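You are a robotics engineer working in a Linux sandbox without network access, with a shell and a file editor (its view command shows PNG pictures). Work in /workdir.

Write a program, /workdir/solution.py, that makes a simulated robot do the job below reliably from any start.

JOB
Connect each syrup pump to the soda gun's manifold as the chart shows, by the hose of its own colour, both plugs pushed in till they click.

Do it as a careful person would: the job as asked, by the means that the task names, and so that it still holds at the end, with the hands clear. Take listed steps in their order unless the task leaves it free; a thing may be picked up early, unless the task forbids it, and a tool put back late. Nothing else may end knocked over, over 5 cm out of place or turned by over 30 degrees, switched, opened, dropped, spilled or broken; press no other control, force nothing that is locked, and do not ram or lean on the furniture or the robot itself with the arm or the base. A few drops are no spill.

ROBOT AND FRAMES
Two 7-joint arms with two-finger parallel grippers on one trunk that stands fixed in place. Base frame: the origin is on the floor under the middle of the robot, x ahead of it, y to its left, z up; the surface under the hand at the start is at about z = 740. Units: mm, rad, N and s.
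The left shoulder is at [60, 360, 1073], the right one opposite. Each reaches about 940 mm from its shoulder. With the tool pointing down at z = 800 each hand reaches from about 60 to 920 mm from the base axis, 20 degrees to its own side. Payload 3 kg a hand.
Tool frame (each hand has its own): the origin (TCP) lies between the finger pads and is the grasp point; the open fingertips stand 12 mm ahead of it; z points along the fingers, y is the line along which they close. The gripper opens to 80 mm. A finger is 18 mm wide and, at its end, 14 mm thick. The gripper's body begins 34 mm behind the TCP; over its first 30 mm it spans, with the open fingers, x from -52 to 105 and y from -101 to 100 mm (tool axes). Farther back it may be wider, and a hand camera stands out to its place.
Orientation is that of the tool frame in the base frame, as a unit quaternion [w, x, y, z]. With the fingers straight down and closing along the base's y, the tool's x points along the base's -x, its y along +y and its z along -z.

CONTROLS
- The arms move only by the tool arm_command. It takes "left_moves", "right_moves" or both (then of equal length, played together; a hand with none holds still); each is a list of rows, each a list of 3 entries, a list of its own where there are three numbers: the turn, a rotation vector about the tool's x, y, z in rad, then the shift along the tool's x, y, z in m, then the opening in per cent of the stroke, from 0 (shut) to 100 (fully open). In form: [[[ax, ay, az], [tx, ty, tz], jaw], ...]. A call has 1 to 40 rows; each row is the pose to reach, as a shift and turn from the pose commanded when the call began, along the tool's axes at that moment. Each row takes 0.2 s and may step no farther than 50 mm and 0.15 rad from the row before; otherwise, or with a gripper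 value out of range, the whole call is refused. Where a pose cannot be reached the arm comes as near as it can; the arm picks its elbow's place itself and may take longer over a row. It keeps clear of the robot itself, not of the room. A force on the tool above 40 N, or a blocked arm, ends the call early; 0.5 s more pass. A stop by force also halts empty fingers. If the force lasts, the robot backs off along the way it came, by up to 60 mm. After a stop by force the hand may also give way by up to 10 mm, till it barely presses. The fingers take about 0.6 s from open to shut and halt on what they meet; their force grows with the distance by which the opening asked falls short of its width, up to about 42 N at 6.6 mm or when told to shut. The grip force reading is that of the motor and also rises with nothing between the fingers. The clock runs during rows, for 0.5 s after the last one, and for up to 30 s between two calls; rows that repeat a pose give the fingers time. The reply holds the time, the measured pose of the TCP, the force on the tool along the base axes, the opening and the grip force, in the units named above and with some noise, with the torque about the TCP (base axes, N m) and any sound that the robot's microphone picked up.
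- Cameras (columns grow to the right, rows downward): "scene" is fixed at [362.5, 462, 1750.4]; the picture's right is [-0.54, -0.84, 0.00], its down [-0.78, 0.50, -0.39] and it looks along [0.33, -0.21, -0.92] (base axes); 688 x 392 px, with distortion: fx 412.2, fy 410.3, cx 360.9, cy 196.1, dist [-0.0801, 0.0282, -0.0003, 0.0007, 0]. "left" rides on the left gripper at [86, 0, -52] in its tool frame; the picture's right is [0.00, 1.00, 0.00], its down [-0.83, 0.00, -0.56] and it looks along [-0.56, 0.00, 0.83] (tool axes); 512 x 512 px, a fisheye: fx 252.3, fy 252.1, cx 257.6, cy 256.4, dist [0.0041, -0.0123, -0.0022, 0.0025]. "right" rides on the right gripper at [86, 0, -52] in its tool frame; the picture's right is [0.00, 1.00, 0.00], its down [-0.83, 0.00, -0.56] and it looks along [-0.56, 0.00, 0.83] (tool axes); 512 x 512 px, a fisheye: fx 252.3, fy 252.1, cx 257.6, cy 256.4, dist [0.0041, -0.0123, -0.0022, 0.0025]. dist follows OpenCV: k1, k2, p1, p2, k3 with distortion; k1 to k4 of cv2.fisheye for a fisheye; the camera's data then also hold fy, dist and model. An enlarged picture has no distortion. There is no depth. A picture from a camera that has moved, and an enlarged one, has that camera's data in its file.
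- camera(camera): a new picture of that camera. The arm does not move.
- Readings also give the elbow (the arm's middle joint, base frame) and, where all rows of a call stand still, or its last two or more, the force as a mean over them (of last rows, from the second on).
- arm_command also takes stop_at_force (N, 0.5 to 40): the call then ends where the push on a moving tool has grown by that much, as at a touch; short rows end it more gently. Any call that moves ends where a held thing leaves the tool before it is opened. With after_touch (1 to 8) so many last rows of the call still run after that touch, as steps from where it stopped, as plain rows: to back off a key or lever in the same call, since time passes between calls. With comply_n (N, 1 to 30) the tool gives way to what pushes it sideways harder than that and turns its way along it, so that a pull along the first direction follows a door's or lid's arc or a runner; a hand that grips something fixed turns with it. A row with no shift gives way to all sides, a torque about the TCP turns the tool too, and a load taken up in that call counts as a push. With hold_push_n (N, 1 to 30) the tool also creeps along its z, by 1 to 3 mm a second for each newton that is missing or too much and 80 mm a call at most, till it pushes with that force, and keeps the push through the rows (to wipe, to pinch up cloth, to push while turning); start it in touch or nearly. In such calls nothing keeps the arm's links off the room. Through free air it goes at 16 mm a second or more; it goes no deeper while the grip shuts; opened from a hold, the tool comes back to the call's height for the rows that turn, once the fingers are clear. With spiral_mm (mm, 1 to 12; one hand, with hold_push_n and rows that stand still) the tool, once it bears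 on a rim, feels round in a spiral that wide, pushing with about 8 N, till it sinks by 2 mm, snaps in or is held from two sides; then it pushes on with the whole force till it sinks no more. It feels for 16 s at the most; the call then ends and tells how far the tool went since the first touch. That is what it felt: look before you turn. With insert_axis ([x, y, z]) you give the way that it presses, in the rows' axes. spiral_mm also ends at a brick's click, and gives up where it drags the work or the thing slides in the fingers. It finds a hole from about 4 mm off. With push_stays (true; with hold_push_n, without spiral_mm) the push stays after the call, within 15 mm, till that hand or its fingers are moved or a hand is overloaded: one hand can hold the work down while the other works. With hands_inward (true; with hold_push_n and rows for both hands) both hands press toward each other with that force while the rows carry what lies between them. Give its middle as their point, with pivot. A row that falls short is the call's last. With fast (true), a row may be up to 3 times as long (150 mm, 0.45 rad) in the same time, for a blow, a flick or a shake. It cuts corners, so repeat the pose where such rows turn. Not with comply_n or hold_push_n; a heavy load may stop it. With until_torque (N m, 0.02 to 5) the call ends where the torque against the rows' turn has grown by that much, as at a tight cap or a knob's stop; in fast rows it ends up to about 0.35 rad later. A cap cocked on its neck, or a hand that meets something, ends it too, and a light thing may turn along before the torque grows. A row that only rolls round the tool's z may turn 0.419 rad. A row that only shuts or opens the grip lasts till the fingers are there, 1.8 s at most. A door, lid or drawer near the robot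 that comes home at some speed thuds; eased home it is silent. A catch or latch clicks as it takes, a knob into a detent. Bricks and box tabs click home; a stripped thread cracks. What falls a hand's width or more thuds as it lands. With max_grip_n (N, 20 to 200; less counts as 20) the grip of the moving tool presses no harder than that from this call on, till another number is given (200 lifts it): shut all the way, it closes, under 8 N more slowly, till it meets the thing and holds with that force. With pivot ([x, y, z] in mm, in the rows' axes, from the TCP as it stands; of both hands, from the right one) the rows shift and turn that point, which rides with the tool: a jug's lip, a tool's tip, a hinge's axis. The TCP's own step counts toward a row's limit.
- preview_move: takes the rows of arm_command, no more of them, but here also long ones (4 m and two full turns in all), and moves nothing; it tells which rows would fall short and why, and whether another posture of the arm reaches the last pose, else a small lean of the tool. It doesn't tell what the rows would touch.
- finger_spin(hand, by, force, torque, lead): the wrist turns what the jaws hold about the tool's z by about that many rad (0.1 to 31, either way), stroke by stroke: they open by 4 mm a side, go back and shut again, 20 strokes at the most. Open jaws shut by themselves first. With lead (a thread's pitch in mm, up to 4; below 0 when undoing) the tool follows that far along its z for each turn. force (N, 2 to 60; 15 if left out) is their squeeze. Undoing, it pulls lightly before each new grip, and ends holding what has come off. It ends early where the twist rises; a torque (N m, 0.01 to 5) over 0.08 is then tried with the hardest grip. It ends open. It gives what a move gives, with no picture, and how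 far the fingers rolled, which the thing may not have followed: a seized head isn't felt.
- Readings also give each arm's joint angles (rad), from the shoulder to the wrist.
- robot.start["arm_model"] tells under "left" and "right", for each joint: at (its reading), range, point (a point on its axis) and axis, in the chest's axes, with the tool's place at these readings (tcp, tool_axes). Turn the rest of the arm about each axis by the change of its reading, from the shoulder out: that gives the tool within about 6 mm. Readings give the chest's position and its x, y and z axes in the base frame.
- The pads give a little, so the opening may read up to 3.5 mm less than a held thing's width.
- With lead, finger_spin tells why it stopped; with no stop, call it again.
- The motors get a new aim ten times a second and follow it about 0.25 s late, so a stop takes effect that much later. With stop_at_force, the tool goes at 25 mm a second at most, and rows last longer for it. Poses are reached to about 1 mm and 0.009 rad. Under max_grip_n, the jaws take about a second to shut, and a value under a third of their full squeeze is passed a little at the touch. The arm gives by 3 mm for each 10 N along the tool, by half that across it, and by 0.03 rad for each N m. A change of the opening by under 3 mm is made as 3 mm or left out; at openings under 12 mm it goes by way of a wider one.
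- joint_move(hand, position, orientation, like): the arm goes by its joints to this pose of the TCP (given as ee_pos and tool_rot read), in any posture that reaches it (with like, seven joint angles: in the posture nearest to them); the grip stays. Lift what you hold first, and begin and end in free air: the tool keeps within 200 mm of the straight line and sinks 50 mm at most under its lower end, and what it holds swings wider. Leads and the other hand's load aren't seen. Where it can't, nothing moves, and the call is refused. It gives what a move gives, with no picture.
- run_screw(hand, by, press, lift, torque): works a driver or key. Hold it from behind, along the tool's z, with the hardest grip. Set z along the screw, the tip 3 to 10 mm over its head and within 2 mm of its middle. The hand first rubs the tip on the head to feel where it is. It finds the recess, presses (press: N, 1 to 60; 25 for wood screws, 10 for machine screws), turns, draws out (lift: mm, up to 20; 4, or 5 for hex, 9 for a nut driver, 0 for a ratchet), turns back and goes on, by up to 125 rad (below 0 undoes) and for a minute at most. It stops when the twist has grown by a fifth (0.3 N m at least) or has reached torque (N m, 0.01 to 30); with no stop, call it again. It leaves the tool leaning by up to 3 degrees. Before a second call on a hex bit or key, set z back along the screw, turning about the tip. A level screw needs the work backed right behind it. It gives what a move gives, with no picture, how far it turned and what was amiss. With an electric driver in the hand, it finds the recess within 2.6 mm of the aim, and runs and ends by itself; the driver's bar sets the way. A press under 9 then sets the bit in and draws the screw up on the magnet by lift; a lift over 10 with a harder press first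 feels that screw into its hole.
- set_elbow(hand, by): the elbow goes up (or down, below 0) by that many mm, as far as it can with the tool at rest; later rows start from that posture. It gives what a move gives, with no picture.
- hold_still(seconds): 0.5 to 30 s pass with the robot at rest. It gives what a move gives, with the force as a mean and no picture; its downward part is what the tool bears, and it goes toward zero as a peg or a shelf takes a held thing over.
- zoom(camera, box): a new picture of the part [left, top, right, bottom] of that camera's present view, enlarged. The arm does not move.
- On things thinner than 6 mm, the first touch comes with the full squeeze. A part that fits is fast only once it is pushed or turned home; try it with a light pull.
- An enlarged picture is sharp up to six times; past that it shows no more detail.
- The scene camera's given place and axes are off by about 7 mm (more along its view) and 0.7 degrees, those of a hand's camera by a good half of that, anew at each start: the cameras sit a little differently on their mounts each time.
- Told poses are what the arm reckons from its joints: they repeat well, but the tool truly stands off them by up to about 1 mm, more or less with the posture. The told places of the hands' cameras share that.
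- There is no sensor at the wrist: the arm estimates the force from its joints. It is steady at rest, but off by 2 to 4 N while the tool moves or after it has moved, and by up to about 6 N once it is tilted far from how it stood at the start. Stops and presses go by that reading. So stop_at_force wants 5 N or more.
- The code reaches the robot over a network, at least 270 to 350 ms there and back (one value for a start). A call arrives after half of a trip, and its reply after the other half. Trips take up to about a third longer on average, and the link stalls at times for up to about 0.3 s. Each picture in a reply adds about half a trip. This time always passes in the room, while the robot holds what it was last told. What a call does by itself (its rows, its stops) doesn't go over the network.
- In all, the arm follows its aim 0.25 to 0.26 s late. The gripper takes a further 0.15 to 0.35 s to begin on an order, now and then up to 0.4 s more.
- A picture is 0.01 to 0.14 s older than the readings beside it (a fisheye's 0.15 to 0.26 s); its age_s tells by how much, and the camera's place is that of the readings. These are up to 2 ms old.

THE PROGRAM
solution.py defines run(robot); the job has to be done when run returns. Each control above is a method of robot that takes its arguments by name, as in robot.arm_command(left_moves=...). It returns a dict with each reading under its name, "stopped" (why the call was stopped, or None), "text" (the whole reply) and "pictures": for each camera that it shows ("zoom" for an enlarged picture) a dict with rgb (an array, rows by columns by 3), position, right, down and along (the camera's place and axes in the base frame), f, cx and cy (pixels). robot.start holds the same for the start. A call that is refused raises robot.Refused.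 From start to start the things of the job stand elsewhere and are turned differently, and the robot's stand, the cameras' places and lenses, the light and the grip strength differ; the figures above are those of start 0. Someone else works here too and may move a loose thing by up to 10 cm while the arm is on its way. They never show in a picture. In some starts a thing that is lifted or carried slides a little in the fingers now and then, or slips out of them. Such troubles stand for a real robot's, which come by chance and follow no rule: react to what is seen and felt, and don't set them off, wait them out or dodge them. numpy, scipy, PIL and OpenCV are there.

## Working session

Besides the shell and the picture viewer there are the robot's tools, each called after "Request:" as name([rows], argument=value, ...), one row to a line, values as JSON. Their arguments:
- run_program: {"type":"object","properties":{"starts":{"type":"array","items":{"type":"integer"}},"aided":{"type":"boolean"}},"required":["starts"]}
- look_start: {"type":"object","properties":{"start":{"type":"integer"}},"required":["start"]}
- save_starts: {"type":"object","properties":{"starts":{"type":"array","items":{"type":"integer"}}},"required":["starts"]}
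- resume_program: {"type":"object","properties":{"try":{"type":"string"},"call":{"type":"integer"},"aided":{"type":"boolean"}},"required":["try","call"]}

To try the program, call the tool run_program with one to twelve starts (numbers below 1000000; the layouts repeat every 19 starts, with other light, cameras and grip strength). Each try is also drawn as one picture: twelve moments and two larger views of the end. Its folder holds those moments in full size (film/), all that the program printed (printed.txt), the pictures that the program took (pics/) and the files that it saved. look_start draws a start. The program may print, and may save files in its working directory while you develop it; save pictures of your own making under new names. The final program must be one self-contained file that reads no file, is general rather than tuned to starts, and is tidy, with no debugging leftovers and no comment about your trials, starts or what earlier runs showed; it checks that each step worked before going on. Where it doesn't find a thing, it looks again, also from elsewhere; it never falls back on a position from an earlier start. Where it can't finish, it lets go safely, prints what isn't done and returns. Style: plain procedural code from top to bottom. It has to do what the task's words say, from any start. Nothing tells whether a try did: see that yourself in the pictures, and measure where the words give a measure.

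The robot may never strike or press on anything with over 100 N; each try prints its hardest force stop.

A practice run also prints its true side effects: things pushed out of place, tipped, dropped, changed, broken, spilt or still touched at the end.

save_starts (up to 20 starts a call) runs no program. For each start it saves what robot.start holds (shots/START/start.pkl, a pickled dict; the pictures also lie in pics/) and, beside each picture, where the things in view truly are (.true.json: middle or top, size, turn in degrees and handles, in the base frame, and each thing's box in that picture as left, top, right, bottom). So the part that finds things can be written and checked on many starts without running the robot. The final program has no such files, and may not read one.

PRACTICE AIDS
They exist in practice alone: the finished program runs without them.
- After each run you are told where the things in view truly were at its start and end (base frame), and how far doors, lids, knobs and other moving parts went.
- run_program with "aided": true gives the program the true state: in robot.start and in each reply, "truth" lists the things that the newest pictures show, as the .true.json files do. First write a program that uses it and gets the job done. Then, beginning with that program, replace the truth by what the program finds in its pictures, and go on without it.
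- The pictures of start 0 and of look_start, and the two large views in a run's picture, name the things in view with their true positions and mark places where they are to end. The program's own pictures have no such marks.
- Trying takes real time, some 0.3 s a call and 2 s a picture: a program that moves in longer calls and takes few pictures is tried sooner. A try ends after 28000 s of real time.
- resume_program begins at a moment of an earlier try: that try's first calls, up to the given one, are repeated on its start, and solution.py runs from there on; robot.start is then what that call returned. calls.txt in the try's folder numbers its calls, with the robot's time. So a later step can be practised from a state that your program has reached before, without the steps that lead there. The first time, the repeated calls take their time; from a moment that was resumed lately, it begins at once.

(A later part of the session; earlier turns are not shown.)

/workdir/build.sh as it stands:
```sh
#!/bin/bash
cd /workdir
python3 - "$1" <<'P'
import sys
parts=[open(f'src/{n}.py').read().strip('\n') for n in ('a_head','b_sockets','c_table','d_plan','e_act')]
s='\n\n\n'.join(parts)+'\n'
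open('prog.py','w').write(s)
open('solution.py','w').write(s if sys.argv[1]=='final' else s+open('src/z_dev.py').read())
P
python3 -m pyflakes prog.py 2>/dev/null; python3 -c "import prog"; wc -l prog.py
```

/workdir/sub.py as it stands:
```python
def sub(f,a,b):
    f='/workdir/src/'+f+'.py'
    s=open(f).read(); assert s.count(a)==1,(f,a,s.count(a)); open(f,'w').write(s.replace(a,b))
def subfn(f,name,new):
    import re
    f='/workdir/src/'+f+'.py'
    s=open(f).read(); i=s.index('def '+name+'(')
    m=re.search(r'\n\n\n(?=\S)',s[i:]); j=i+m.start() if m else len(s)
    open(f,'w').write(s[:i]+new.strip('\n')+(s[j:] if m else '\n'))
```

```bash
cd /workdir && cat src/d_plan.py
```

```text
# ---------------------------------------------------------------- room for the hand

def hand_points(opening):
    """Points on the underside and flanks of the fingers, the gripper, its camera and the wrist."""
    points = [(x, side * (opening / 2 + y), z) for z, thickness in ((12, 14), (2, 14), (-7, 14), (-16, 20), (-25, 25))
              for x in np.linspace(-9, 9, 5) for y in np.linspace(0, thickness, 5) for side in (1, -1)]
    points += [(x, y, z) for z, half in ((-35, 19), (-60, 22), (-85, 25), (-110, 27))
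               for x in (-half, 0, half) for y in np.linspace(-102, 102, 25)]
    points += [(x, y, z) for x in (-35, -52) for y in (-22, 0, 22) for z in (-48, -88)]
    points += [(x, y, z) for x, z in ((50, -62), (75, -60), (97, -50), (112, -68)) for y in (-15, 0, 15)]
    points += [70 * heading(angle) - 200 * UP for angle in range(0, 360, 30)]
    return np.array(points, float)


OPEN_HAND, HOSE_HAND, SHUT_HAND = hand_points(GRIP_OPENING), hand_points(HOSE_OPENING), hand_points(0)


def overlap(job, heights, station, hand=OPEN_HAND):
    """How far the hand at this station would have to rise to be clear of a height map."""
    points = station[0] + hand @ station[1].T
    return (heights[cell(job, points)] + job['table'] - points[:, 2]).max()


def way_is_clear(job, heights, start, end, hand=OPEN_HAND):
    return all(overlap(job, heights, (start[0] + part * (end[0] - start[0]), (start, end)[round(part)][1]), hand) <= 0
               for part in np.linspace(0, 1, 8))


def obstacles(scene, own, margin):
    """The height map of everything but one hose, widened by a margin."""
    hoses = np.max([heights for colour, heights in scene['hoses'].items() if colour != own], 0)
    return np.maximum(scene['fixed'], ndimage.maximum_filter(hoses, 2 * margin + 1))


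def fingertip_drop(pitch):
    """How far the lowest edge of a finger lies below the TCP."""
    return 12 * np.cos(np.radians(pitch)) + 9 * abs(np.sin(np.radians(pitch)))


def grip_station(plug, pitch=PITCH, roll=0.0, along=0.0, lift=0.0):
    """The hand round a lying plug, with the fingertips 1 mm plus the lift over the counter."""
    upward = -orientation(plug['yaw'], 0, roll)[:, 2]
    above = fingertip_drop(pitch) + 1 + lift - PLUG_RADIUS
    at = plug['at'] + (along - GRIP_BACK * pitch / PITCH) * heading(plug['yaw']) + above * upward / upward[2]
    return at, orientation(plug['yaw'], pitch, roll)


def tightness(job, heights, plug):
    """By how much other things keep the plug from lying flat and being gripped fully."""
    bed = heights[cell(job, plug['at'] + np.outer(np.arange(-24, 25, 3), heading(plug['yaw'])))]
    return max(bed.max(), overlap(job, heights, grip_station(plug)) - FULL_GRIP, 0)


def light_grip(job, heights, plug):
    """The arguments of grip_station that get the most hold on a plug; None if there is no room."""
    choices = []
    for pitch, roll, along in product((0, PITCH, -12), (0, 12, -12), (0, 7, -7)):
        lift = max(0, overlap(job, heights, grip_station(plug, pitch, roll, along)) + 0.5)
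        if lift <= LIGHT_GRIP - abs(roll) / 6:
            choices.append((lift + abs(pitch) / 20 + abs(roll) / 3 + abs(along) / 3, pitch, roll, along, lift))
    return min(choices)[1:] if choices else None


def depth(job, point):
    """How far a point lies in front of the boxes."""
    return job['face'] - point[0]


def outward(plug):
    return 1 if plug['side'] == 0 else -1


def half_plugged(job, plug):
    return (plug['colour'], 1 - plug['side']) in job['plugged']


def astray(job, plug):
    """True for a plug that is hidden, overhangs the counter or points at the robot."""
    return plug['score'] <= CLEARLY_SEEN or plug['at'][0] < job['front'] + 4 or not -40 < outward(plug) * plug['yaw'] < 140


def places_for(job, plug, nearest):
    """Where a plug would stay put, with the pull on its hose: a loose hose follows, a plugged one swings."""
    for x in np.arange(job['face'] - nearest, job['front'] + EDGE_MARGIN - 4, -4):
        if half_plugged(job, plug):
            pivot = job['sockets'][plug['colour'], 1 - plug['side']] - BEND_DEPTH * AHEAD
            radius = max(np.linalg.norm((plug['at'] - pivot)[:2]), abs(x - pivot[0]))
            y, pulls = pivot[1] + outward(plug) * np.sqrt(radius ** 2 - (x - pivot[0]) ** 2), (0, 8)
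        else:
            y, pulls = plug['at'][1], (0, 20, 40, 60)
        for pull in pulls:
            yield np.array([x, y + pull * outward(plug), plug['at'][2]]), pull


def free_place(job, scene, plug, grip, lane, tolerance):
    """The best place for a plug from about this lane on, where it is no tighter than the tolerance."""
    heights = obstacles(scene, plug['colour'], 4)
    anchor = np.r_[plug['path'][min(110, len(plug['path']) - 1)], plug['at'][2]]
    others = {colour: hose > 0 for colour, hose in scene['hoses'].items() if colour != plug['colour']}
    above = plug['first under'] | {colour for colour, _ in job['plugged']}

    def bearing(point):
        return np.degrees(np.arctan2(point[1] - anchor[1], point[0] - anchor[0]))

    def crossed(start, end):
        line = cell(job, np.linspace(start, end, 150))
        return {colour for colour, hose in others.items() if hose[line].any()}
    choices, crossings = [], crossed(anchor, plug['at'])
    for at, pull in places_for(job, plug, max(NEAR_LANE, lane - 12)):
        place = dict(plug, at=at, yaw=plug['yaw'] + bearing(at) - bearing(plug['at']))
        distance, tight = np.linalg.norm(at - plug['at']), tightness(job, heights, place)
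        if (distance > 9 and tight <= tolerance and not crossed(plug['at'], at) & above
                and way_is_clear(job, scene['fixed'], *(grip_station(p, *grip[:3], 20) for p in (plug, place)))):
            cost = (distance + pull + 3 * max(0, lane - depth(job, at)) + 120 * len(crossed(anchor, at) - crossings)
                    + 25 * (tight > 0) + 150 * (tight > LIGHT_GRIP))
            choices.append((cost, len(choices), place))
    return min(choices)[2] if choices else None


def hose_grips(job, scene, plug, pull):
    """Stations at which the hose can be gripped and pulled that way; those a hand's width from the plug first."""
    heights, path = obstacles(scene, plug['colour'], 3), plug['path']
    lengths, grips = path_lengths(path), []
    for point, length, slope in list(zip(path, lengths, path_slopes(path)))[::3]:
        yaw = outward(plug) * ((outward(plug) * np.degrees(np.arctan2(slope[1], slope[0])) + 60) % 180 - 60)
        at, axes = np.r_[point, job['table'] + fingertip_drop(0) + 1], orientation(yaw, 0)
        if (45 < length < lengths[-1] - 45 and overlap(job, heights, (at, axes), HOSE_HAND) <= 0
                and not heights[cell(job, at + np.outer(np.arange(-9, 10, 3), axes[:, 1]))].any()
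                and way_is_clear(job, scene['fixed'], (at, axes), (at + pull, axes), HOSE_HAND)):
            grips.append((abs(length - 115), len(grips), (at, axes)))
    return [station for _, _, station in sorted(grips)]


# ---------------------------------------------------------------- choosing a step
# A step is (what to do, the plug that it serves, where the fingers come down, further arguments).

def connect_steps(job, scene, plug):
    if not astray(job, plug) and tightness(job, obstacles(scene, plug['colour'], 1), plug) == 0:
        yield connect, plug, plug['at'], ()


def shift_steps(job, scene, plug, lane, tolerance=15):
    grip = not astray(job, plug) and light_grip(job, obstacles(scene, plug['colour'], 1), plug)
    place = grip and free_place(job, scene, plug, grip, lane, tolerance)
    if place:
        yield shift, plug, plug['at'], (grip, place)


def slide_steps(job, scene, plug):
    """Lengthwise pulls of one loose hose that give the fingers more room round this plug."""
    before, slides = tightness(job, obstacles(scene, plug['colour'], 1), plug), []
    for first, last in zip(scene['plugs'], scene['plugs'][1:]):
        if first['colour'] != last['colour']:
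            continue
        hose, chord = scene['hoses'][first['colour']], first['at'] - last['at']
        for amount in np.outer((30, 38, 48, 60, 80, 100), (1, -1)).ravel():
            pull = amount * unit(chord)
            moved = np.roll(hose, np.round(pull[:2]).astype(int), (0, 1))
            after = dict(scene, hoses=dict(scene['hoses'], **{first['colour']: moved}))
            then = dict(plug, at=plug['at'] + pull * (first['colour'] == plug['colour']))
            tight = tightness(job, obstacles(after, plug['colour'], 5), then)
            lead, tail = (first, last) if amount > 0 else (last, first)
            way = np.linspace(lead['at'], lead['at'] + pull * (1 + 28 / abs(amount)), 12)
            buried = scene['loops'][cell(job, np.r_[way, np.linspace(tail['at'], tail['at'] + pull, 12)])].any()
            if (tight < min(before - 2, LIGHT_GRIP) and way[-1, 0] > job['front'] + 18
                    and not (scene['fixed'] > scene['loops'])[cell(job, way)].any()):
                slides.append((abs(amount) + 70 * (tight > 0) + 200 * buried, len(slides), lead, pull))
    for _, _, lead, pull in sorted(slides)[:3]:
        for station in hose_grips(job, scene, lead, pull)[:1]:
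            yield slide, lead, station[0], (station, pull)


def tow_steps(job, scene, plug):
    """Pulls on the hose that bring its plug back from the counter's edge or out from among the loops."""
    way = np.r_[path_slopes(plug['path'])[:70].mean(0), 0]
    way = unit(unit(way) + (0.7 if plug['at'][0] < job['front'] + RAKE_MARGIN else -0.7) * AHEAD)
    for pull in np.outer((85, 55), way) + 20 * UP:
        stations = [s for s in hose_grips(job, scene, plug, pull) if s[0][0] + pull[0] > job['front'] + EDGE_MARGIN]
        for station in stations[:9:4]:
            yield slide, plug, station[0], (station, pull)


def rake_steps(job, scene, plug, lane):
    """Strokes that hook the hose from behind and draw it from the boxes; those near the plug first."""
    heights, axes, path = obstacles(scene, None, 1), orientation(0, PITCH), plug['path']
    wanted = max(25, (lane - depth(job, plug['at'])) / 1.2)
    strokes = []
    for point, length, slope in list(zip(path, path_lengths(path), path_slopes(path)))[::2]:
        goal = min(depth(job, point) + wanted, max(lane + 35, depth(job, point) + 60), job['face'] - job['front'] - RAKE_MARGIN)
        if abs(slope[1]) < abs(slope[0]) or goal < depth(job, point) + 15:
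            continue
        for behind in (15, 13, 18, 22, 27, 33, 40):
            start = np.array([point[0] + behind, point[1], job['table'] + fingertip_drop(PITCH) + 1.5])
            end = np.r_[job['face'] - goal + 10, start[1:]]
            if overlap(job, heights, (start, axes), SHUT_HAND) <= 0 and way_is_clear(job, scene['fixed'], (start, axes), (end, axes), SHUT_HAND):
                strokes.append((abs(length - 45) + 3 * abs(behind - 15), len(strokes), start, end))
                break
    for _, _, start, end in sorted(strokes):
        yield rake, plug, start, (start, end)


def room_steps(job, scene, plug, lane):
    yield from shift_steps(job, scene, plug, lane)
    if depth(job, plug['at']) < LATER_LANE - 14:
        yield from islice(rake_steps(job, scene, plug, lane), 0, 9, 4)


def crowded(job, scene, first):
    """(plug, lane) for those too near the boxes or in the way of such ones, the outermost first."""
    moves, unmovable = [], ndimage.maximum_filter(scene['fixed'], 7)
    for side in (0, 1):
        taken = 0
        for plug in sorted((p for p in scene['plugs'] if p['side'] == side), key=lambda p: depth(job, p['at'])):
            lane = FIRST_LANE if plug['colour'] == first and not job['plugged'] else LATER_LANE
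            lane = min(max(lane, taken + LANE_WIDTH), job['face'] - job['front'] - EDGE_MARGIN)
            in_reach = plug['colour'] == first and not taken and tightness(job, unmovable, plug) == 0
            if depth(job, plug['at']) < lane - 15 and not in_reach:
                moves.append((plug, lane))
                taken = lane
    return sorted(moves, key=lambda item: -item[1])


def hoses_in_turn(job, scene):
    """The lying plugs, hose by hose: one that is half done, then the nearest; none before one that lies on it."""
    hoses = {colour: [plug for plug in scene['plugs'] if plug['colour'] == colour] for colour in COLOURS}
    depths = {colour: np.mean([depth(job, plug['at']) for plug in ends]) for colour, ends in hoses.items() if ends}

    def lateness(colour):
        plug = hoses[colour][0]
        return (max([depths[colour]] + [depths[other] + 1 for other in plug['wholly under']])
                + (len(hoses[colour]) == 1) * (-1000 if half_plugged(job, plug) else 1000))
    return [hoses[colour] for colour in sorted(depths, key=lateness)]


def trouble_after(job, scene, plug, other):
    """How awkwardly the other plug of a hose will lie once this one is plugged in."""
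    lane = depth(job, other['at'])
    y = job['sockets'][plug['colour'], plug['side']][1] + outward(other) * np.sqrt(BENT_SPAN ** 2 - (lane - BEND_DEPTH) ** 2)
    pushed = max(0, outward(other) * (y - other['at'][1]))
    lane += pushed * (lane - 200) / 250 if pushed else 10
    at = np.array([job['face'] - lane, y, other['at'][2]])
    tight = tightness(job, obstacles(scene, plug['colour'], 9), dict(other, at=at, yaw=90 * outward(other)))
    return (pushed + 40 * (tight > 0) + 100 * (tight > LIGHT_GRIP)
            + 200 * (pushed > 0 and at[0] < job['front'] + 45) + 300 * (y > job['wall'] - 40))


def hose_steps(job, scene, ends):
    """Steps that plug in one end of this hose, or make room for that."""
    if len(ends) == 2:
        troubles = [trouble_after(job, scene, *pair) for pair in (ends, ends[::-1])]
        ends = [ends[k] for k in np.argsort(troubles) if troubles[k] < min(troubles) + 100]
    for plug in ends:
        yield from connect_steps(job, scene, plug)
    for plug in ends:
        yield from shift_steps(job, scene, plug, NEAR_LANE, 0)
    for plug in ends:
        yield from () if astray(job, plug) else slide_steps(job, scene, plug)
    for plug, other in product(ends, scene['plugs']):
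        if (other['colour'] != plug['colour'] and other['side'] == plug['side']
                and tightness(job, ndimage.maximum_filter(scene['hoses'][other['colour']], 3), plug) > 0):
            yield from shift_steps(job, scene, other, max(LATER_LANE, depth(job, plug['at']) + LANE_WIDTH + 12))
    for plug in ends:
        if tightness(job, scene['fixed'], plug) > 0:
            yield from room_steps(job, scene, plug, LATER_LANE if job['plugged'] else FIRST_LANE)
        if tightness(job, scene['fixed'], plug) > 0 or astray(job, plug):
            yield from tow_steps(job, scene, plug)


def possible_steps(job, scene):
    """Every step that would help, the most useful first."""
    hoses = hoses_in_turn(job, scene)
    if not half_plugged(job, hoses[0][0]):
        for plug, lane in crowded(job, scene, hoses[0][0]['colour']):
            yield from room_steps(job, scene, plug, lane)
    for ends in hoses:
        yield from hose_steps(job, scene, ends)
    for plug in scene['plugs']:
        yield from room_steps(job, scene, plug, LATER_LANE)
        yield from tow_steps(job, scene, plug)


def choose_step(job, scene):
    """The first step not yet tried at that spot (twice, for plugging in); failing that, the one tried least."""
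    repeats = []
    for step in possible_steps(job, scene):
        tries = sum(done[0] is step[0] and done[1]['colour'] == step[1]['colour']
                    and np.linalg.norm(done[2] - step[2]) < 9 for done in job['steps'])
        if tries <= (step[0] is connect):
            return step
        repeats.append((tries, len(repeats), step))
    return min(repeats)[2] if repeats else None
```

```bash
cd /workdir && cat src/e_act.py; cat src/z_dev.py
```

```text
# ---------------------------------------------------------------- moving plugs and hoses

def come_down(job, station, opening):
    """Lower the hand gently; returns how far short of the station something stopped it."""
    at, axes = station
    if move(job, [(at + 20 * UP, axes)], opening, 10, stop_at_force=12):
        move(job, [station], opening, 2.5, 1, stop_at_force=8)
    return pose(job)[0][2] - at[2]


def let_go(job, opening=GRIP_OPENING):
    set_fingers(job, opening)
    nudge(job, 70 * UP, opening)


def touch_counter(job, scene):
    """Feel the counter's height with the shut fingers, on a bare spot."""
    near = (job['xs'] < job['face'] - 70)[:, None] & (job['ys'] > job['rows'][1, 1]) & (job['ys'] < job['rows'][0, 1])
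    room = ndimage.distance_transform_edt(job['counter'] & (obstacles(scene, None, 0) == 0)) * near
    i, j = np.unravel_index(room.argmax(), room.shape)
    at, axes = np.array([job['xs'][i], job['ys'][j], job['table'] + fingertip_drop(PITCH)]), orientation(0, PITCH)
    travel(job, [(at + 60 * UP, axes), (at, axes)])
    move(job, [(at + 60 * UP, axes), (at + 15 * UP, axes)], 0, rest=1)
    touched = not nudge(job, -30 * UP, 0, 1, stop_at_force=6)
    height = pose(job)[0][2] - fingertip_drop(PITCH)
    nudge(job, 70 * UP, 0)
    if not touched:
        raise RuntimeError('the counter is not where it should be')
    job['table'] = height


def pick_up(job, plug, grip, onward, slack):
    """Look at a plug again from close by and grip it; its place in the tool frame, or None."""
    at, axes = grip_station(plug, *grip)
    travel(job, [(at + 80 * UP, axes), (at, axes)] + onward)
    seen = fit_plug(job, view_from(job, (at + 80 * UP, axes), GRIP_OPENING), plug)
    if seen['score'] < CLEARLY_SEEN or np.linalg.norm(seen['at'] - plug['at']) > 7:
        return None
    short = come_down(job, grip_station(seen, *grip), GRIP_OPENING)
    if short <= slack:
        set_fingers(job, 0)
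        if holding(job):
            at, axes = pose(job)
            return axes.T @ (seen['at'] - at) * [1, 0, 1]
    let_go(job)
    return None


def put_down(job, place, pitch, offset):
    axes = orientation(place['yaw'], pitch)
    at = place['at'] - axes @ offset
    if move(job, [(at + 25 * UP, axes)], 0, 20) and holding(job):
        come_down(job, (at, axes), 0)
    held = holding(job)
    let_go(job)
    return held


def shift(job, plug, grip, place):
    """Lift a plug a little and lay it down at a better place."""
    offset = pick_up(job, plug, grip, [grip_station(place, grip[0])], LIGHT_GRIP + 1.5 - grip[3])
    if offset is None:
        return False
    nudge(job, 22 * UP, 0, 11)
    return put_down(job, place, grip[0], offset)


def slide(job, plug, station, pull):
    """Look at a hose again from close by, grip it and pull it."""
    at, axes = station
    travel(job, [(at + 80 * UP, axes), station, (at + pull, axes)])
    view = view_from(job, (at + 80 * UP, axes), HOSE_OPENING)
    offsets = np.arange(-30, 31.0)
    patch = np.r_[at[:2], job['table'] + HOSE_HEIGHT / 2] + offsets[:, None, None] * axes[:, 0] + offsets[:, None] * axes[:, 1]
    share = paint(sample(view, patch), job['wood'])[plug['colour']][24:-24, 22:-22].mean(0)
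    if share.sum() < 2.5:
        return False
    at = at + np.average(offsets[22:-22], weights=share) * axes[:, 1]
    gripped = come_down(job, (at, axes), HOSE_OPENING) < 2.5
    if gripped:
        set_fingers(job, 0)
        gripped = 2.5 < job['now']['left_opening'] < HOSE_HEIGHT + 2
    if gripped:
        move(job, [(at + (4 + pull[2]) * UP, axes), (at + 4 * UP + pull, axes)], 0, 5, stop_at_force=10)
    let_go(job, HOSE_OPENING)
    return gripped


def rake(job, plug, start, end):
    """Set the shut fingers down behind a hose and draw them towards the robot."""
    axes = orientation(0, PITCH)
    travel(job, [(start + 100 * UP, axes), (start, axes), (end, axes)])
    move(job, [(start + 100 * UP, axes)], 0, rest=1)
    landed = come_down(job, (start, axes), 0) < 2.5
    if landed:
        move(job, [(end, axes)], 0, 10, stop_at_force=10)
    at = pose(job)[0] + 3 * landed * AHEAD
    move(job, [(at, axes), (at + 100 * UP, axes)], 0)
    return landed


# ---------------------------------------------------------------- plugging in

def socket_station(job, key, offset, gap):
    """The hand with a plug's body this far from its socket; near the wall it leans away."""
    socket = job['sockets'][key]
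    axes = orientation(0, PITCH, 10 if job['wall'] - socket[1] < 115 else 0)
    return socket - (PLUG_HALF + gap) * AHEAD - axes @ offset, axes


def way_to_socket(job, key, offset, start):
    """Up, clear of the wall, round to face the boxes, and down to just before the socket."""
    ready, axes = socket_station(job, key, offset, STEM + 10)

    def high(at, back=0.0, off_wall=0.0):
        return np.array([at[0] - back, min(at[1], job['wall'] - off_wall), job['table'] + 102])
    return [(high(start[0]), start[1]), (high(start[0], 0, 130), start[1]), (high(ready, 45, 130), axes),
            (high(ready, 45), axes), (ready - 6 * AHEAD, axes), (ready, axes)]


def gap_left(job, key, offset):
    return socket_station(job, key, offset, 0)[0][0] - pose(job)[0][0]


def stem_is_caught(job):
    """True if the stem will not be moved sideways, so that it must be in the hole."""
    at, axes = pose(job)
    probe = 5 * axes[:, 1] - 2 * AHEAD
    nudge(job, probe, 0, 2.5, 1)
    moved = (pose(job)[0] - at) @ axes[:, 1]
    nudge(job, -probe, 0, 2.5)
    return moved < 2.8


def enter_socket(job, key, offset):
    """Bring the stem into the hole; the hose may have tipped the plug, so also try lower and higher."""
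    ready, axes = socket_station(job, key, offset, STEM + 8)
    for number, rise in enumerate(((0, -6, 6), (-9, -4, 0))[job['misses'].count(key) % 2]):
        if rise or number:
            move(job, [(np.r_[ready[0], pose(job)[0][1:]], axes), (ready + rise * UP, axes)], 0, 8, 1)
        nudge(job, (gap_left(job, key, offset) + 10) * AHEAD, 0, 2, stop_at_force=10)
        if holding(job) and not heard(job, 'snap') and gap_left(job, key, offset) > STEM - 5:
            nudge(job, np.zeros(3), 0, rest=1, hold_push_n=14, spiral_mm=5, insert_axis=(axes.T @ AHEAD).tolist())
        if heard(job, 'snap') or not holding(job):
            return heard(job, 'snap')
        if gap_left(job, key, offset) < STEM - 4 and stem_is_caught(job):
            if rise:
                nudge(job, 2 * AHEAD + (ready[2] - pose(job)[0][2]) * UP, 0, 2)
            return True
    job['misses'].append(key)
    return False


def push_home(job, key, offset, forces=(28, 35)):
    """Push a plug whose stem is in the socket, ever harder; True at the click."""
    for force in forces:
        if holding(job) and not heard(job, 'snap'):
            nudge(job, (gap_left(job, key, offset) + 14) * AHEAD, 0, 2, stop_at_force=force)
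    return heard(job, 'snap')


def leave_socket(job):
    set_fingers(job, GRIP_OPENING - 1)
    at, axes = pose(job)
    move(job, [(at + [-12, 0, 40], axes), (at + [-70, 0, 120], axes)], GRIP_OPENING - 1)


def press_again(job, key):
    """Take a new grip on a plug that sits in its socket and push; 'clicked', 'firm', or None if it is gone."""
    offset = orientation(0, PITCH).T @ [GRIP_BACK, 0, -GRIP_ABOVE]
    at, axes = socket_station(job, key, offset, 5)
    if np.linalg.norm(pose(job)[0] - at) > 20:
        travel(job, [(at + 90 * UP, axes), (at, axes)])
        move(job, [(at + 90 * UP, axes)], GRIP_OPENING - 1)
        come_down(job, (at, axes), GRIP_OPENING - 1)
    for forces in ((28, 35), (32, 39), (39,)):
        set_fingers(job, GRIP_OPENING - 1)
        move(job, [(at, axes)], GRIP_OPENING - 1, 3, 1, stop_at_force=8)
        set_fingers(job, 0)
        if not holding(job):
            return None
        if push_home(job, key, offset, forces):
            return 'clicked'
    return 'firm'


def lay_back(job, plug, offset):
    """Turn a plug along the counter again and lay it in its lane, so far out that its hose is not pushed."""
    if not half_plugged(job, plug):
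        y = job['sockets'][plug['colour'], plug['side']][1] + outward(plug) * (HOSE_SPAN - BENT_SPAN + 25)
        at = [max(plug['at'][0], job['front'] + EDGE_MARGIN + 15), np.clip(y, job['rows'][1, 1] - 200, job['wall'] - 55), plug['at'][2]]
        plug = dict(plug, at=np.array(at), yaw=90 * outward(plug))
    (at, axes), turned = pose(job), orientation(plug['yaw'], PITCH)
    x, z = min(at[0] - 20, job['face'] - 85), job['table'] + 102
    near, far = np.minimum([at[1], plug['at'][1]], job['wall'] - 130)
    move(job, [(at - 20 * AHEAD, axes), (np.array([x, near, z]), axes), (np.array([x, far, z]), turned),
               (np.r_[plug['at'][:2], z], turned)], 0, 20)
    put_down(job, plug, PITCH, offset)


def connect(job, plug):
    """Pick a plug up and push it into its socket; if it will not click, lay it back."""
    key, start = (plug['colour'], plug['side']), grip_station(plug)
    offset = pick_up(job, plug, (), way_to_socket(job, key, start[1].T @ (plug['at'] - start[0]), start), 1.5)
    if offset is None:
        return False
    if (move(job, way_to_socket(job, key, offset, pose(job)), 0, 25, 1) and holding(job) and enter_socket(job, key, offset)
            and (push_home(job, key, offset) or stem_is_caught(job) and press_again(job, key) == 'clicked')):
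        job['plugged'].add(key)
    elif holding(job):
        lay_back(job, plug, offset)
        return False
    leave_socket(job)
    return key in job['plugged']


def check_doubtful(job):
    """Make sure by touch of the plugs that may have come loose."""
    for key in sorted(job['doubtful']):
        if not press_again(job, key):
            job['plugged'].discard(key)
        leave_socket(job)
        job['doubtful'].discard(key)


# ---------------------------------------------------------------- the job

def prepare(job):
    """Park the right hand, find the sockets, read the chart and measure the counter."""
    move(job, [(np.array([400.0, -420.0, 1080.0]), pose(job, 'right')[1])], WIDE, hand='right')
    find_sockets(job)
    views = overview(job)
    measure_counter(job, views)
    touch_counter(job, read_counter(job, views))
    read_chart(job)


def work(job):
    idle = 0
    while len(job['steps']) < MOST_STEPS and idle < 3:
        if job['plugged'] == set(job['sockets']):
            job['doubtful'] |= plugs_not_seen(job)
        check_doubtful(job)
        if job['plugged'] - job['doubtful'] == set(job['sockets']):
            return
        scene = survey(job)
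        step = choose_step(job, scene) if scene['plugs'] else None
        idle = 0 if step else idle + 1
        if step:
            action, plug, _, arguments = step
            job['steps'].append(step)
        if not step or not action(job, plug, *arguments):
            job['setbacks'] += 1


def stand_clear(job):
    """Lay down whatever is still held and lift the hand out of the way."""
    if holding(job):
        at, axes = pose(job)
        at[0] = min(at[0], job['face'] - LATER_LANE)
        move(job, [(at, axes)], 0, 20)
        come_down(job, (np.r_[at[:2], job['table'] + fingertip_drop(PITCH) + 1], axes), 0)
        let_go(job)
    at, axes = pose(job)
    move(job, [(np.r_[at[:2], max(at[2], job['table'] + 220)], axes)], GRIP_OPENING)


def run(robot):
    job = dict(robot=robot, now=robot.start, arm=robot.start['arm_model']['left'],
               chest=np.array(robot.start['chest position'], float), table=ROUGH_TABLE, face=630.0, wall=560.0,
               names={0: 'left', 1: 'right'}, plugged=set(), doubtful=set(), steps=[], misses=[], setbacks=0)
    try:
        prepare(job)
        work(job)
    except (RuntimeError, robot.Refused) as trouble:
        print('Stopped:', trouble)
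    stand_clear(job)
    undone = [f"{colour} hose at its {job['names'][side]} end" for colour, side in product(COLOURS, (0, 1))
              if (colour, side) not in job['plugged'] - job['doubtful']]
    print('Not connected: ' + ', '.join(undone) if undone else 'All five hoses are connected.')


# ================================================================ DEV ONLY
import pickle as _pickle, time as _time, traceback as _tb
_LOG = open('log.txt', 'w')
_D = dict(events=[], truth=None)
def _log(*a): print(*a, file=_LOG, flush=True)
def _r(v, n=1): return np.round(np.asarray(v, float), n).tolist()
def _small(v):
    return dict(v, rgb=np.clip(v['rgb'], 0, 255).astype(np.uint8))
def _state(job):
    return {k: (set(v) if isinstance(v, set) else v) for k, v in job.items() if k in ('table','face','wall','plugged','doubtful','setbacks','mount','rows','wood','xs','ys','front','sockets','names','arm','chest')}
def _save(kind, job, **k):
    with open('ev.pkl', 'ab') as f: _pickle.dump(dict(kind=kind, n=_D.get('n', 0), time=job['now']['time'], state=_state(job), truth=_D['truth'], now={a: b for a, b in job['now'].items() if a not in ('pictures', 'truth', 'arm_model')}, **k), f)
_call = call
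def call(job, control, **a):
    r = _call(job, control, **a)
    _D['n'] = _D.get('n', 0) + 1
    ex = [l.split('; the commanded')[0].replace('the force on the tool changed by as much as was asked', 'touch').replace(' (left hand)', '')[:150] for l in r['text'].split('\n') if not l.startswith(('time', 'left_', 'right_', 'chest', 'right joints', 'left joints', 'truth', 'stops so far', 'hardest press'))]
    g = {k: v for k, v in a.items() if k in ('stop_at_force', 'spiral_mm', 'max_grip_n')}
    _log('  ', _D['n'], control[:5], list(g.values()) or '', 't', r['time'], r['left_ee_pos'], 'F', r['left_contact_force'], 'o', r['left_opening'], 'elb', round(r['left_elbow'][1]), ex or '', '|', _r(r['left_joint angles'], 2))
    return r
def take_view(job):
    r = job['robot'].camera(camera='left')
    _D['n'] = _D.get('n', 0) + 1
    _D['truth'] = r.get('truth')
    picture = r['pictures']['left']
    v = dict(rgb=np.asarray(picture['rgb'], np.float32), at=np.array(picture['position'], float),
             axes=np.array([picture['right'], picture['down'], picture['along']], float),
             lens=(picture['f'], picture['fy'], picture['cx'], picture['cy']), dist=np.array(picture['dist']))
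    _save('view', job, view=_small(v), who=[f.name for f in _tb.extract_stack()][-6:-1])
    return v
def _pl(job, p): return f"{p['colour'][0]}{p['side']}({depth(job, p['at']):.0f},{p['at'][1]:.0f},{p['yaw']:.0f},{p['score']:.2f})"
def _wrap(name, before=None, after=None):
    f = globals()[name]
    def g(*a, **k):
        if before: before(*a, **k)
        r = f(*a, **k)
        if after: after(r, *a, **k)
        return r
    g.__name__ = name
    globals()[name] = g
_wrap('find_sockets', after=lambda r, job: _log('ROWS', _r(job['rows']), 'mount', _r(job['mount'], 3)))
_wrap('measure_counter', after=lambda r, job, v: _log('COUNTER front', job['front'], 'wall', job['wall'], 'wood', _r(job['wood'], 2)))
_wrap('touch_counter', after=lambda r, job, s: _log('TABLE', job['table']))
_wrap('read_chart', after=lambda r, job: _log('CHART', {k: _r(v[1], 0) for k, v in job['sockets'].items()}))
_wrap('read_counter', after=lambda r, job, v: _log('SCENE', ' '.join(_pl(job, p) for p in r['plugs']), {p['colour'][0] + str(p['side']): ''.join(o[0] for o in p['first under']) for p in r['plugs'] if p['first under']}))
MOST_STEPS = 42
_wrap('plugs_not_seen', after=lambda r, job: _log('UNSEEN', r))
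for _n in ('connect', 'shift', 'rake', 'slide'):
    _wrap(_n, before=lambda job, plug, *a, _n=_n: _log('STEP', len(job['steps']), _n, _pl(job, plug), [(_pl(job, x) if isinstance(x, dict) else _r(x[0]) if isinstance(x, tuple) and len(x) == 2 else _r(x)) for x in a]),
          after=lambda r, *a: _log('  => OK' if r else '  => FAILED'))
_wrap('pick_up', after=lambda r, *a: _log('   offset', r if r is None else _r(r)))
_fit = fit_plug
def fit_plug(job, view, plug):
    r = _fit(job, view, plug)
    if _tb.extract_stack()[-2].name == 'pick_up': _log('   hover', _pl(job, r), _r(r['at'] - plug['at']))
    return r
_wrap('stem_is_caught', after=lambda r, job: _log('   caught', r))
_wrap('push_home', after=lambda r, job, key, off, *a: _log('   push', r, 'gap', _r(gap_left(job, key, off))))
_run = run
def run(robot):
    try: _run(robot)
    except Exception:
        _log(_tb.format_exc()); print(_tb.format_exc()[-600:])
    import resource; _log('CPU', _time.process_time(), 'MB', resource.getrusage(resource.RUSAGE_SELF).ru_maxrss // 1024)
```

```bash
cd /workdir && cp -r src src_018 && python3 - <<'P'
from sub import sub
sub('e_act', """    for number, rise in enumerate(((0, -6, 6), (-9, -4, 0))[job['misses'].count(key) % 2]):
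        if rise or number:
""", """    for rise in (0, -6, 6):
        if rise:
""")
sub('e_act', """    job['misses'].append(key)
""", "")
sub('e_act', "steps=[], misses=[], setbacks=0", "steps=[], setbacks=0")
P
grep -n misses src/*.py mkres.py; ./build.sh dev; cat sl2.sh; cat ev.py | head -40
```

```text
mkres.py:17:    job=dict(st,robot=robot,now=robot.start,steps=[],misses=[]); xs,ys=job['xs'],job['ys']
1303 prog.py
#!/bin/bash
# steps with only the plugs that changed
python3 - "$@" <<'P'
import re,sys
run=sys.argv[1]; lo=int(sys.argv[2]) if len(sys.argv)>2 else 0; hi=int(sys.argv[3]) if len(sys.argv)>3 else 99
prev={};step=0;line='';first=True
for l in open(f'/workdir/runs/{run}/log.txt'):
    l=l.rstrip()
    if l.startswith('SCENE'):
        cur={m[0]:tuple(map(int,m[1:])) for m in re.findall(r'([a-z]\d)\((-?\d+),(-?\d+),(-?\d+),',l)}
        full=first and step>=lo
        ch=[f"{k}{v}".replace(' ','') for k,v in cur.items() if full or k not in prev or max(abs(a-b) for a,b in zip(v,prev[k]))>4]+[f'-{k}' for k in prev if k not in cur]
        if full: first=False
        if ch: line+=' > '+' '.join(ch)
        prev=cur
    elif l.startswith('STEP'):
        if lo<=step<=hi: print(line)
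        step=int(l.split()[1]); line=re.sub(r'\.0\b|, (?=\S)',lambda m:'' if m.group()[0]=='.' else ',',re.sub(r',[01]\.\d\d\)',')',l[5:])).replace("'",'').replace(' []','')
    elif 'FAILED' in l: line+=' FAILED'
    elif 'offset None' in l: line+=' nogrip'
    elif 'push False' in l: line+=' nopush'
    elif re.search('leant|its limit|blocked|left the|heard: (?!snap)',l): line+=' !'+re.search(r'^\s+(\d+)',l).group(1)+':'+re.search(r'leant|limit at \d+|blocked|left the|heard: \w+',l).group()
if lo<=step<=hi: print(line)
P
import pickle, numpy as np
OFF={0:(0,0),1:(0,0),2:(-50,-50),3:(0,-50),4:(-100,0),5:(0,0),6:(-100,-50),7:(-50,50),8:(-100,-50),9:(-150,50),10:(-50,-50),11:(-100,0),12:(0,0),13:(0,-50),14:(-100,0),15:(-50,-50),16:(-100,50),17:(-50,0),18:(-50,-50)}
def load(run):
    out=[]
    with open(f'/workdir/runs/{run}/ev.pkl','rb') as f:
        while True:
            try: e=pickle.load(f)
            except EOFError: return out
            out.append(e)
def fl(v): return dict(v,rgb=v['rgb'].astype(np.float32))
def off(run): return np.array(OFF[int(run.split('start')[1])%19]+(0,),float)
def mkjob(e):
    import prog as P
    job=dict(e['state'],now=e['now'],steps=[])
    if 'xs' in job:
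        xs,ys=job['xs'],job['ys']
        job['boxes']=np.zeros((len(xs),len(ys)),bool)
        for x,y,_,sp in job['rows']: job['boxes'][np.ix_(xs>x-3,abs(ys-y)<2.5*sp+7)]=True
        job['counter']=(xs>job['front'])[:,None]&(xs<job['face']+25)[:,None]&(ys<job['wall']-5)&~job['boxes']
    return job
```

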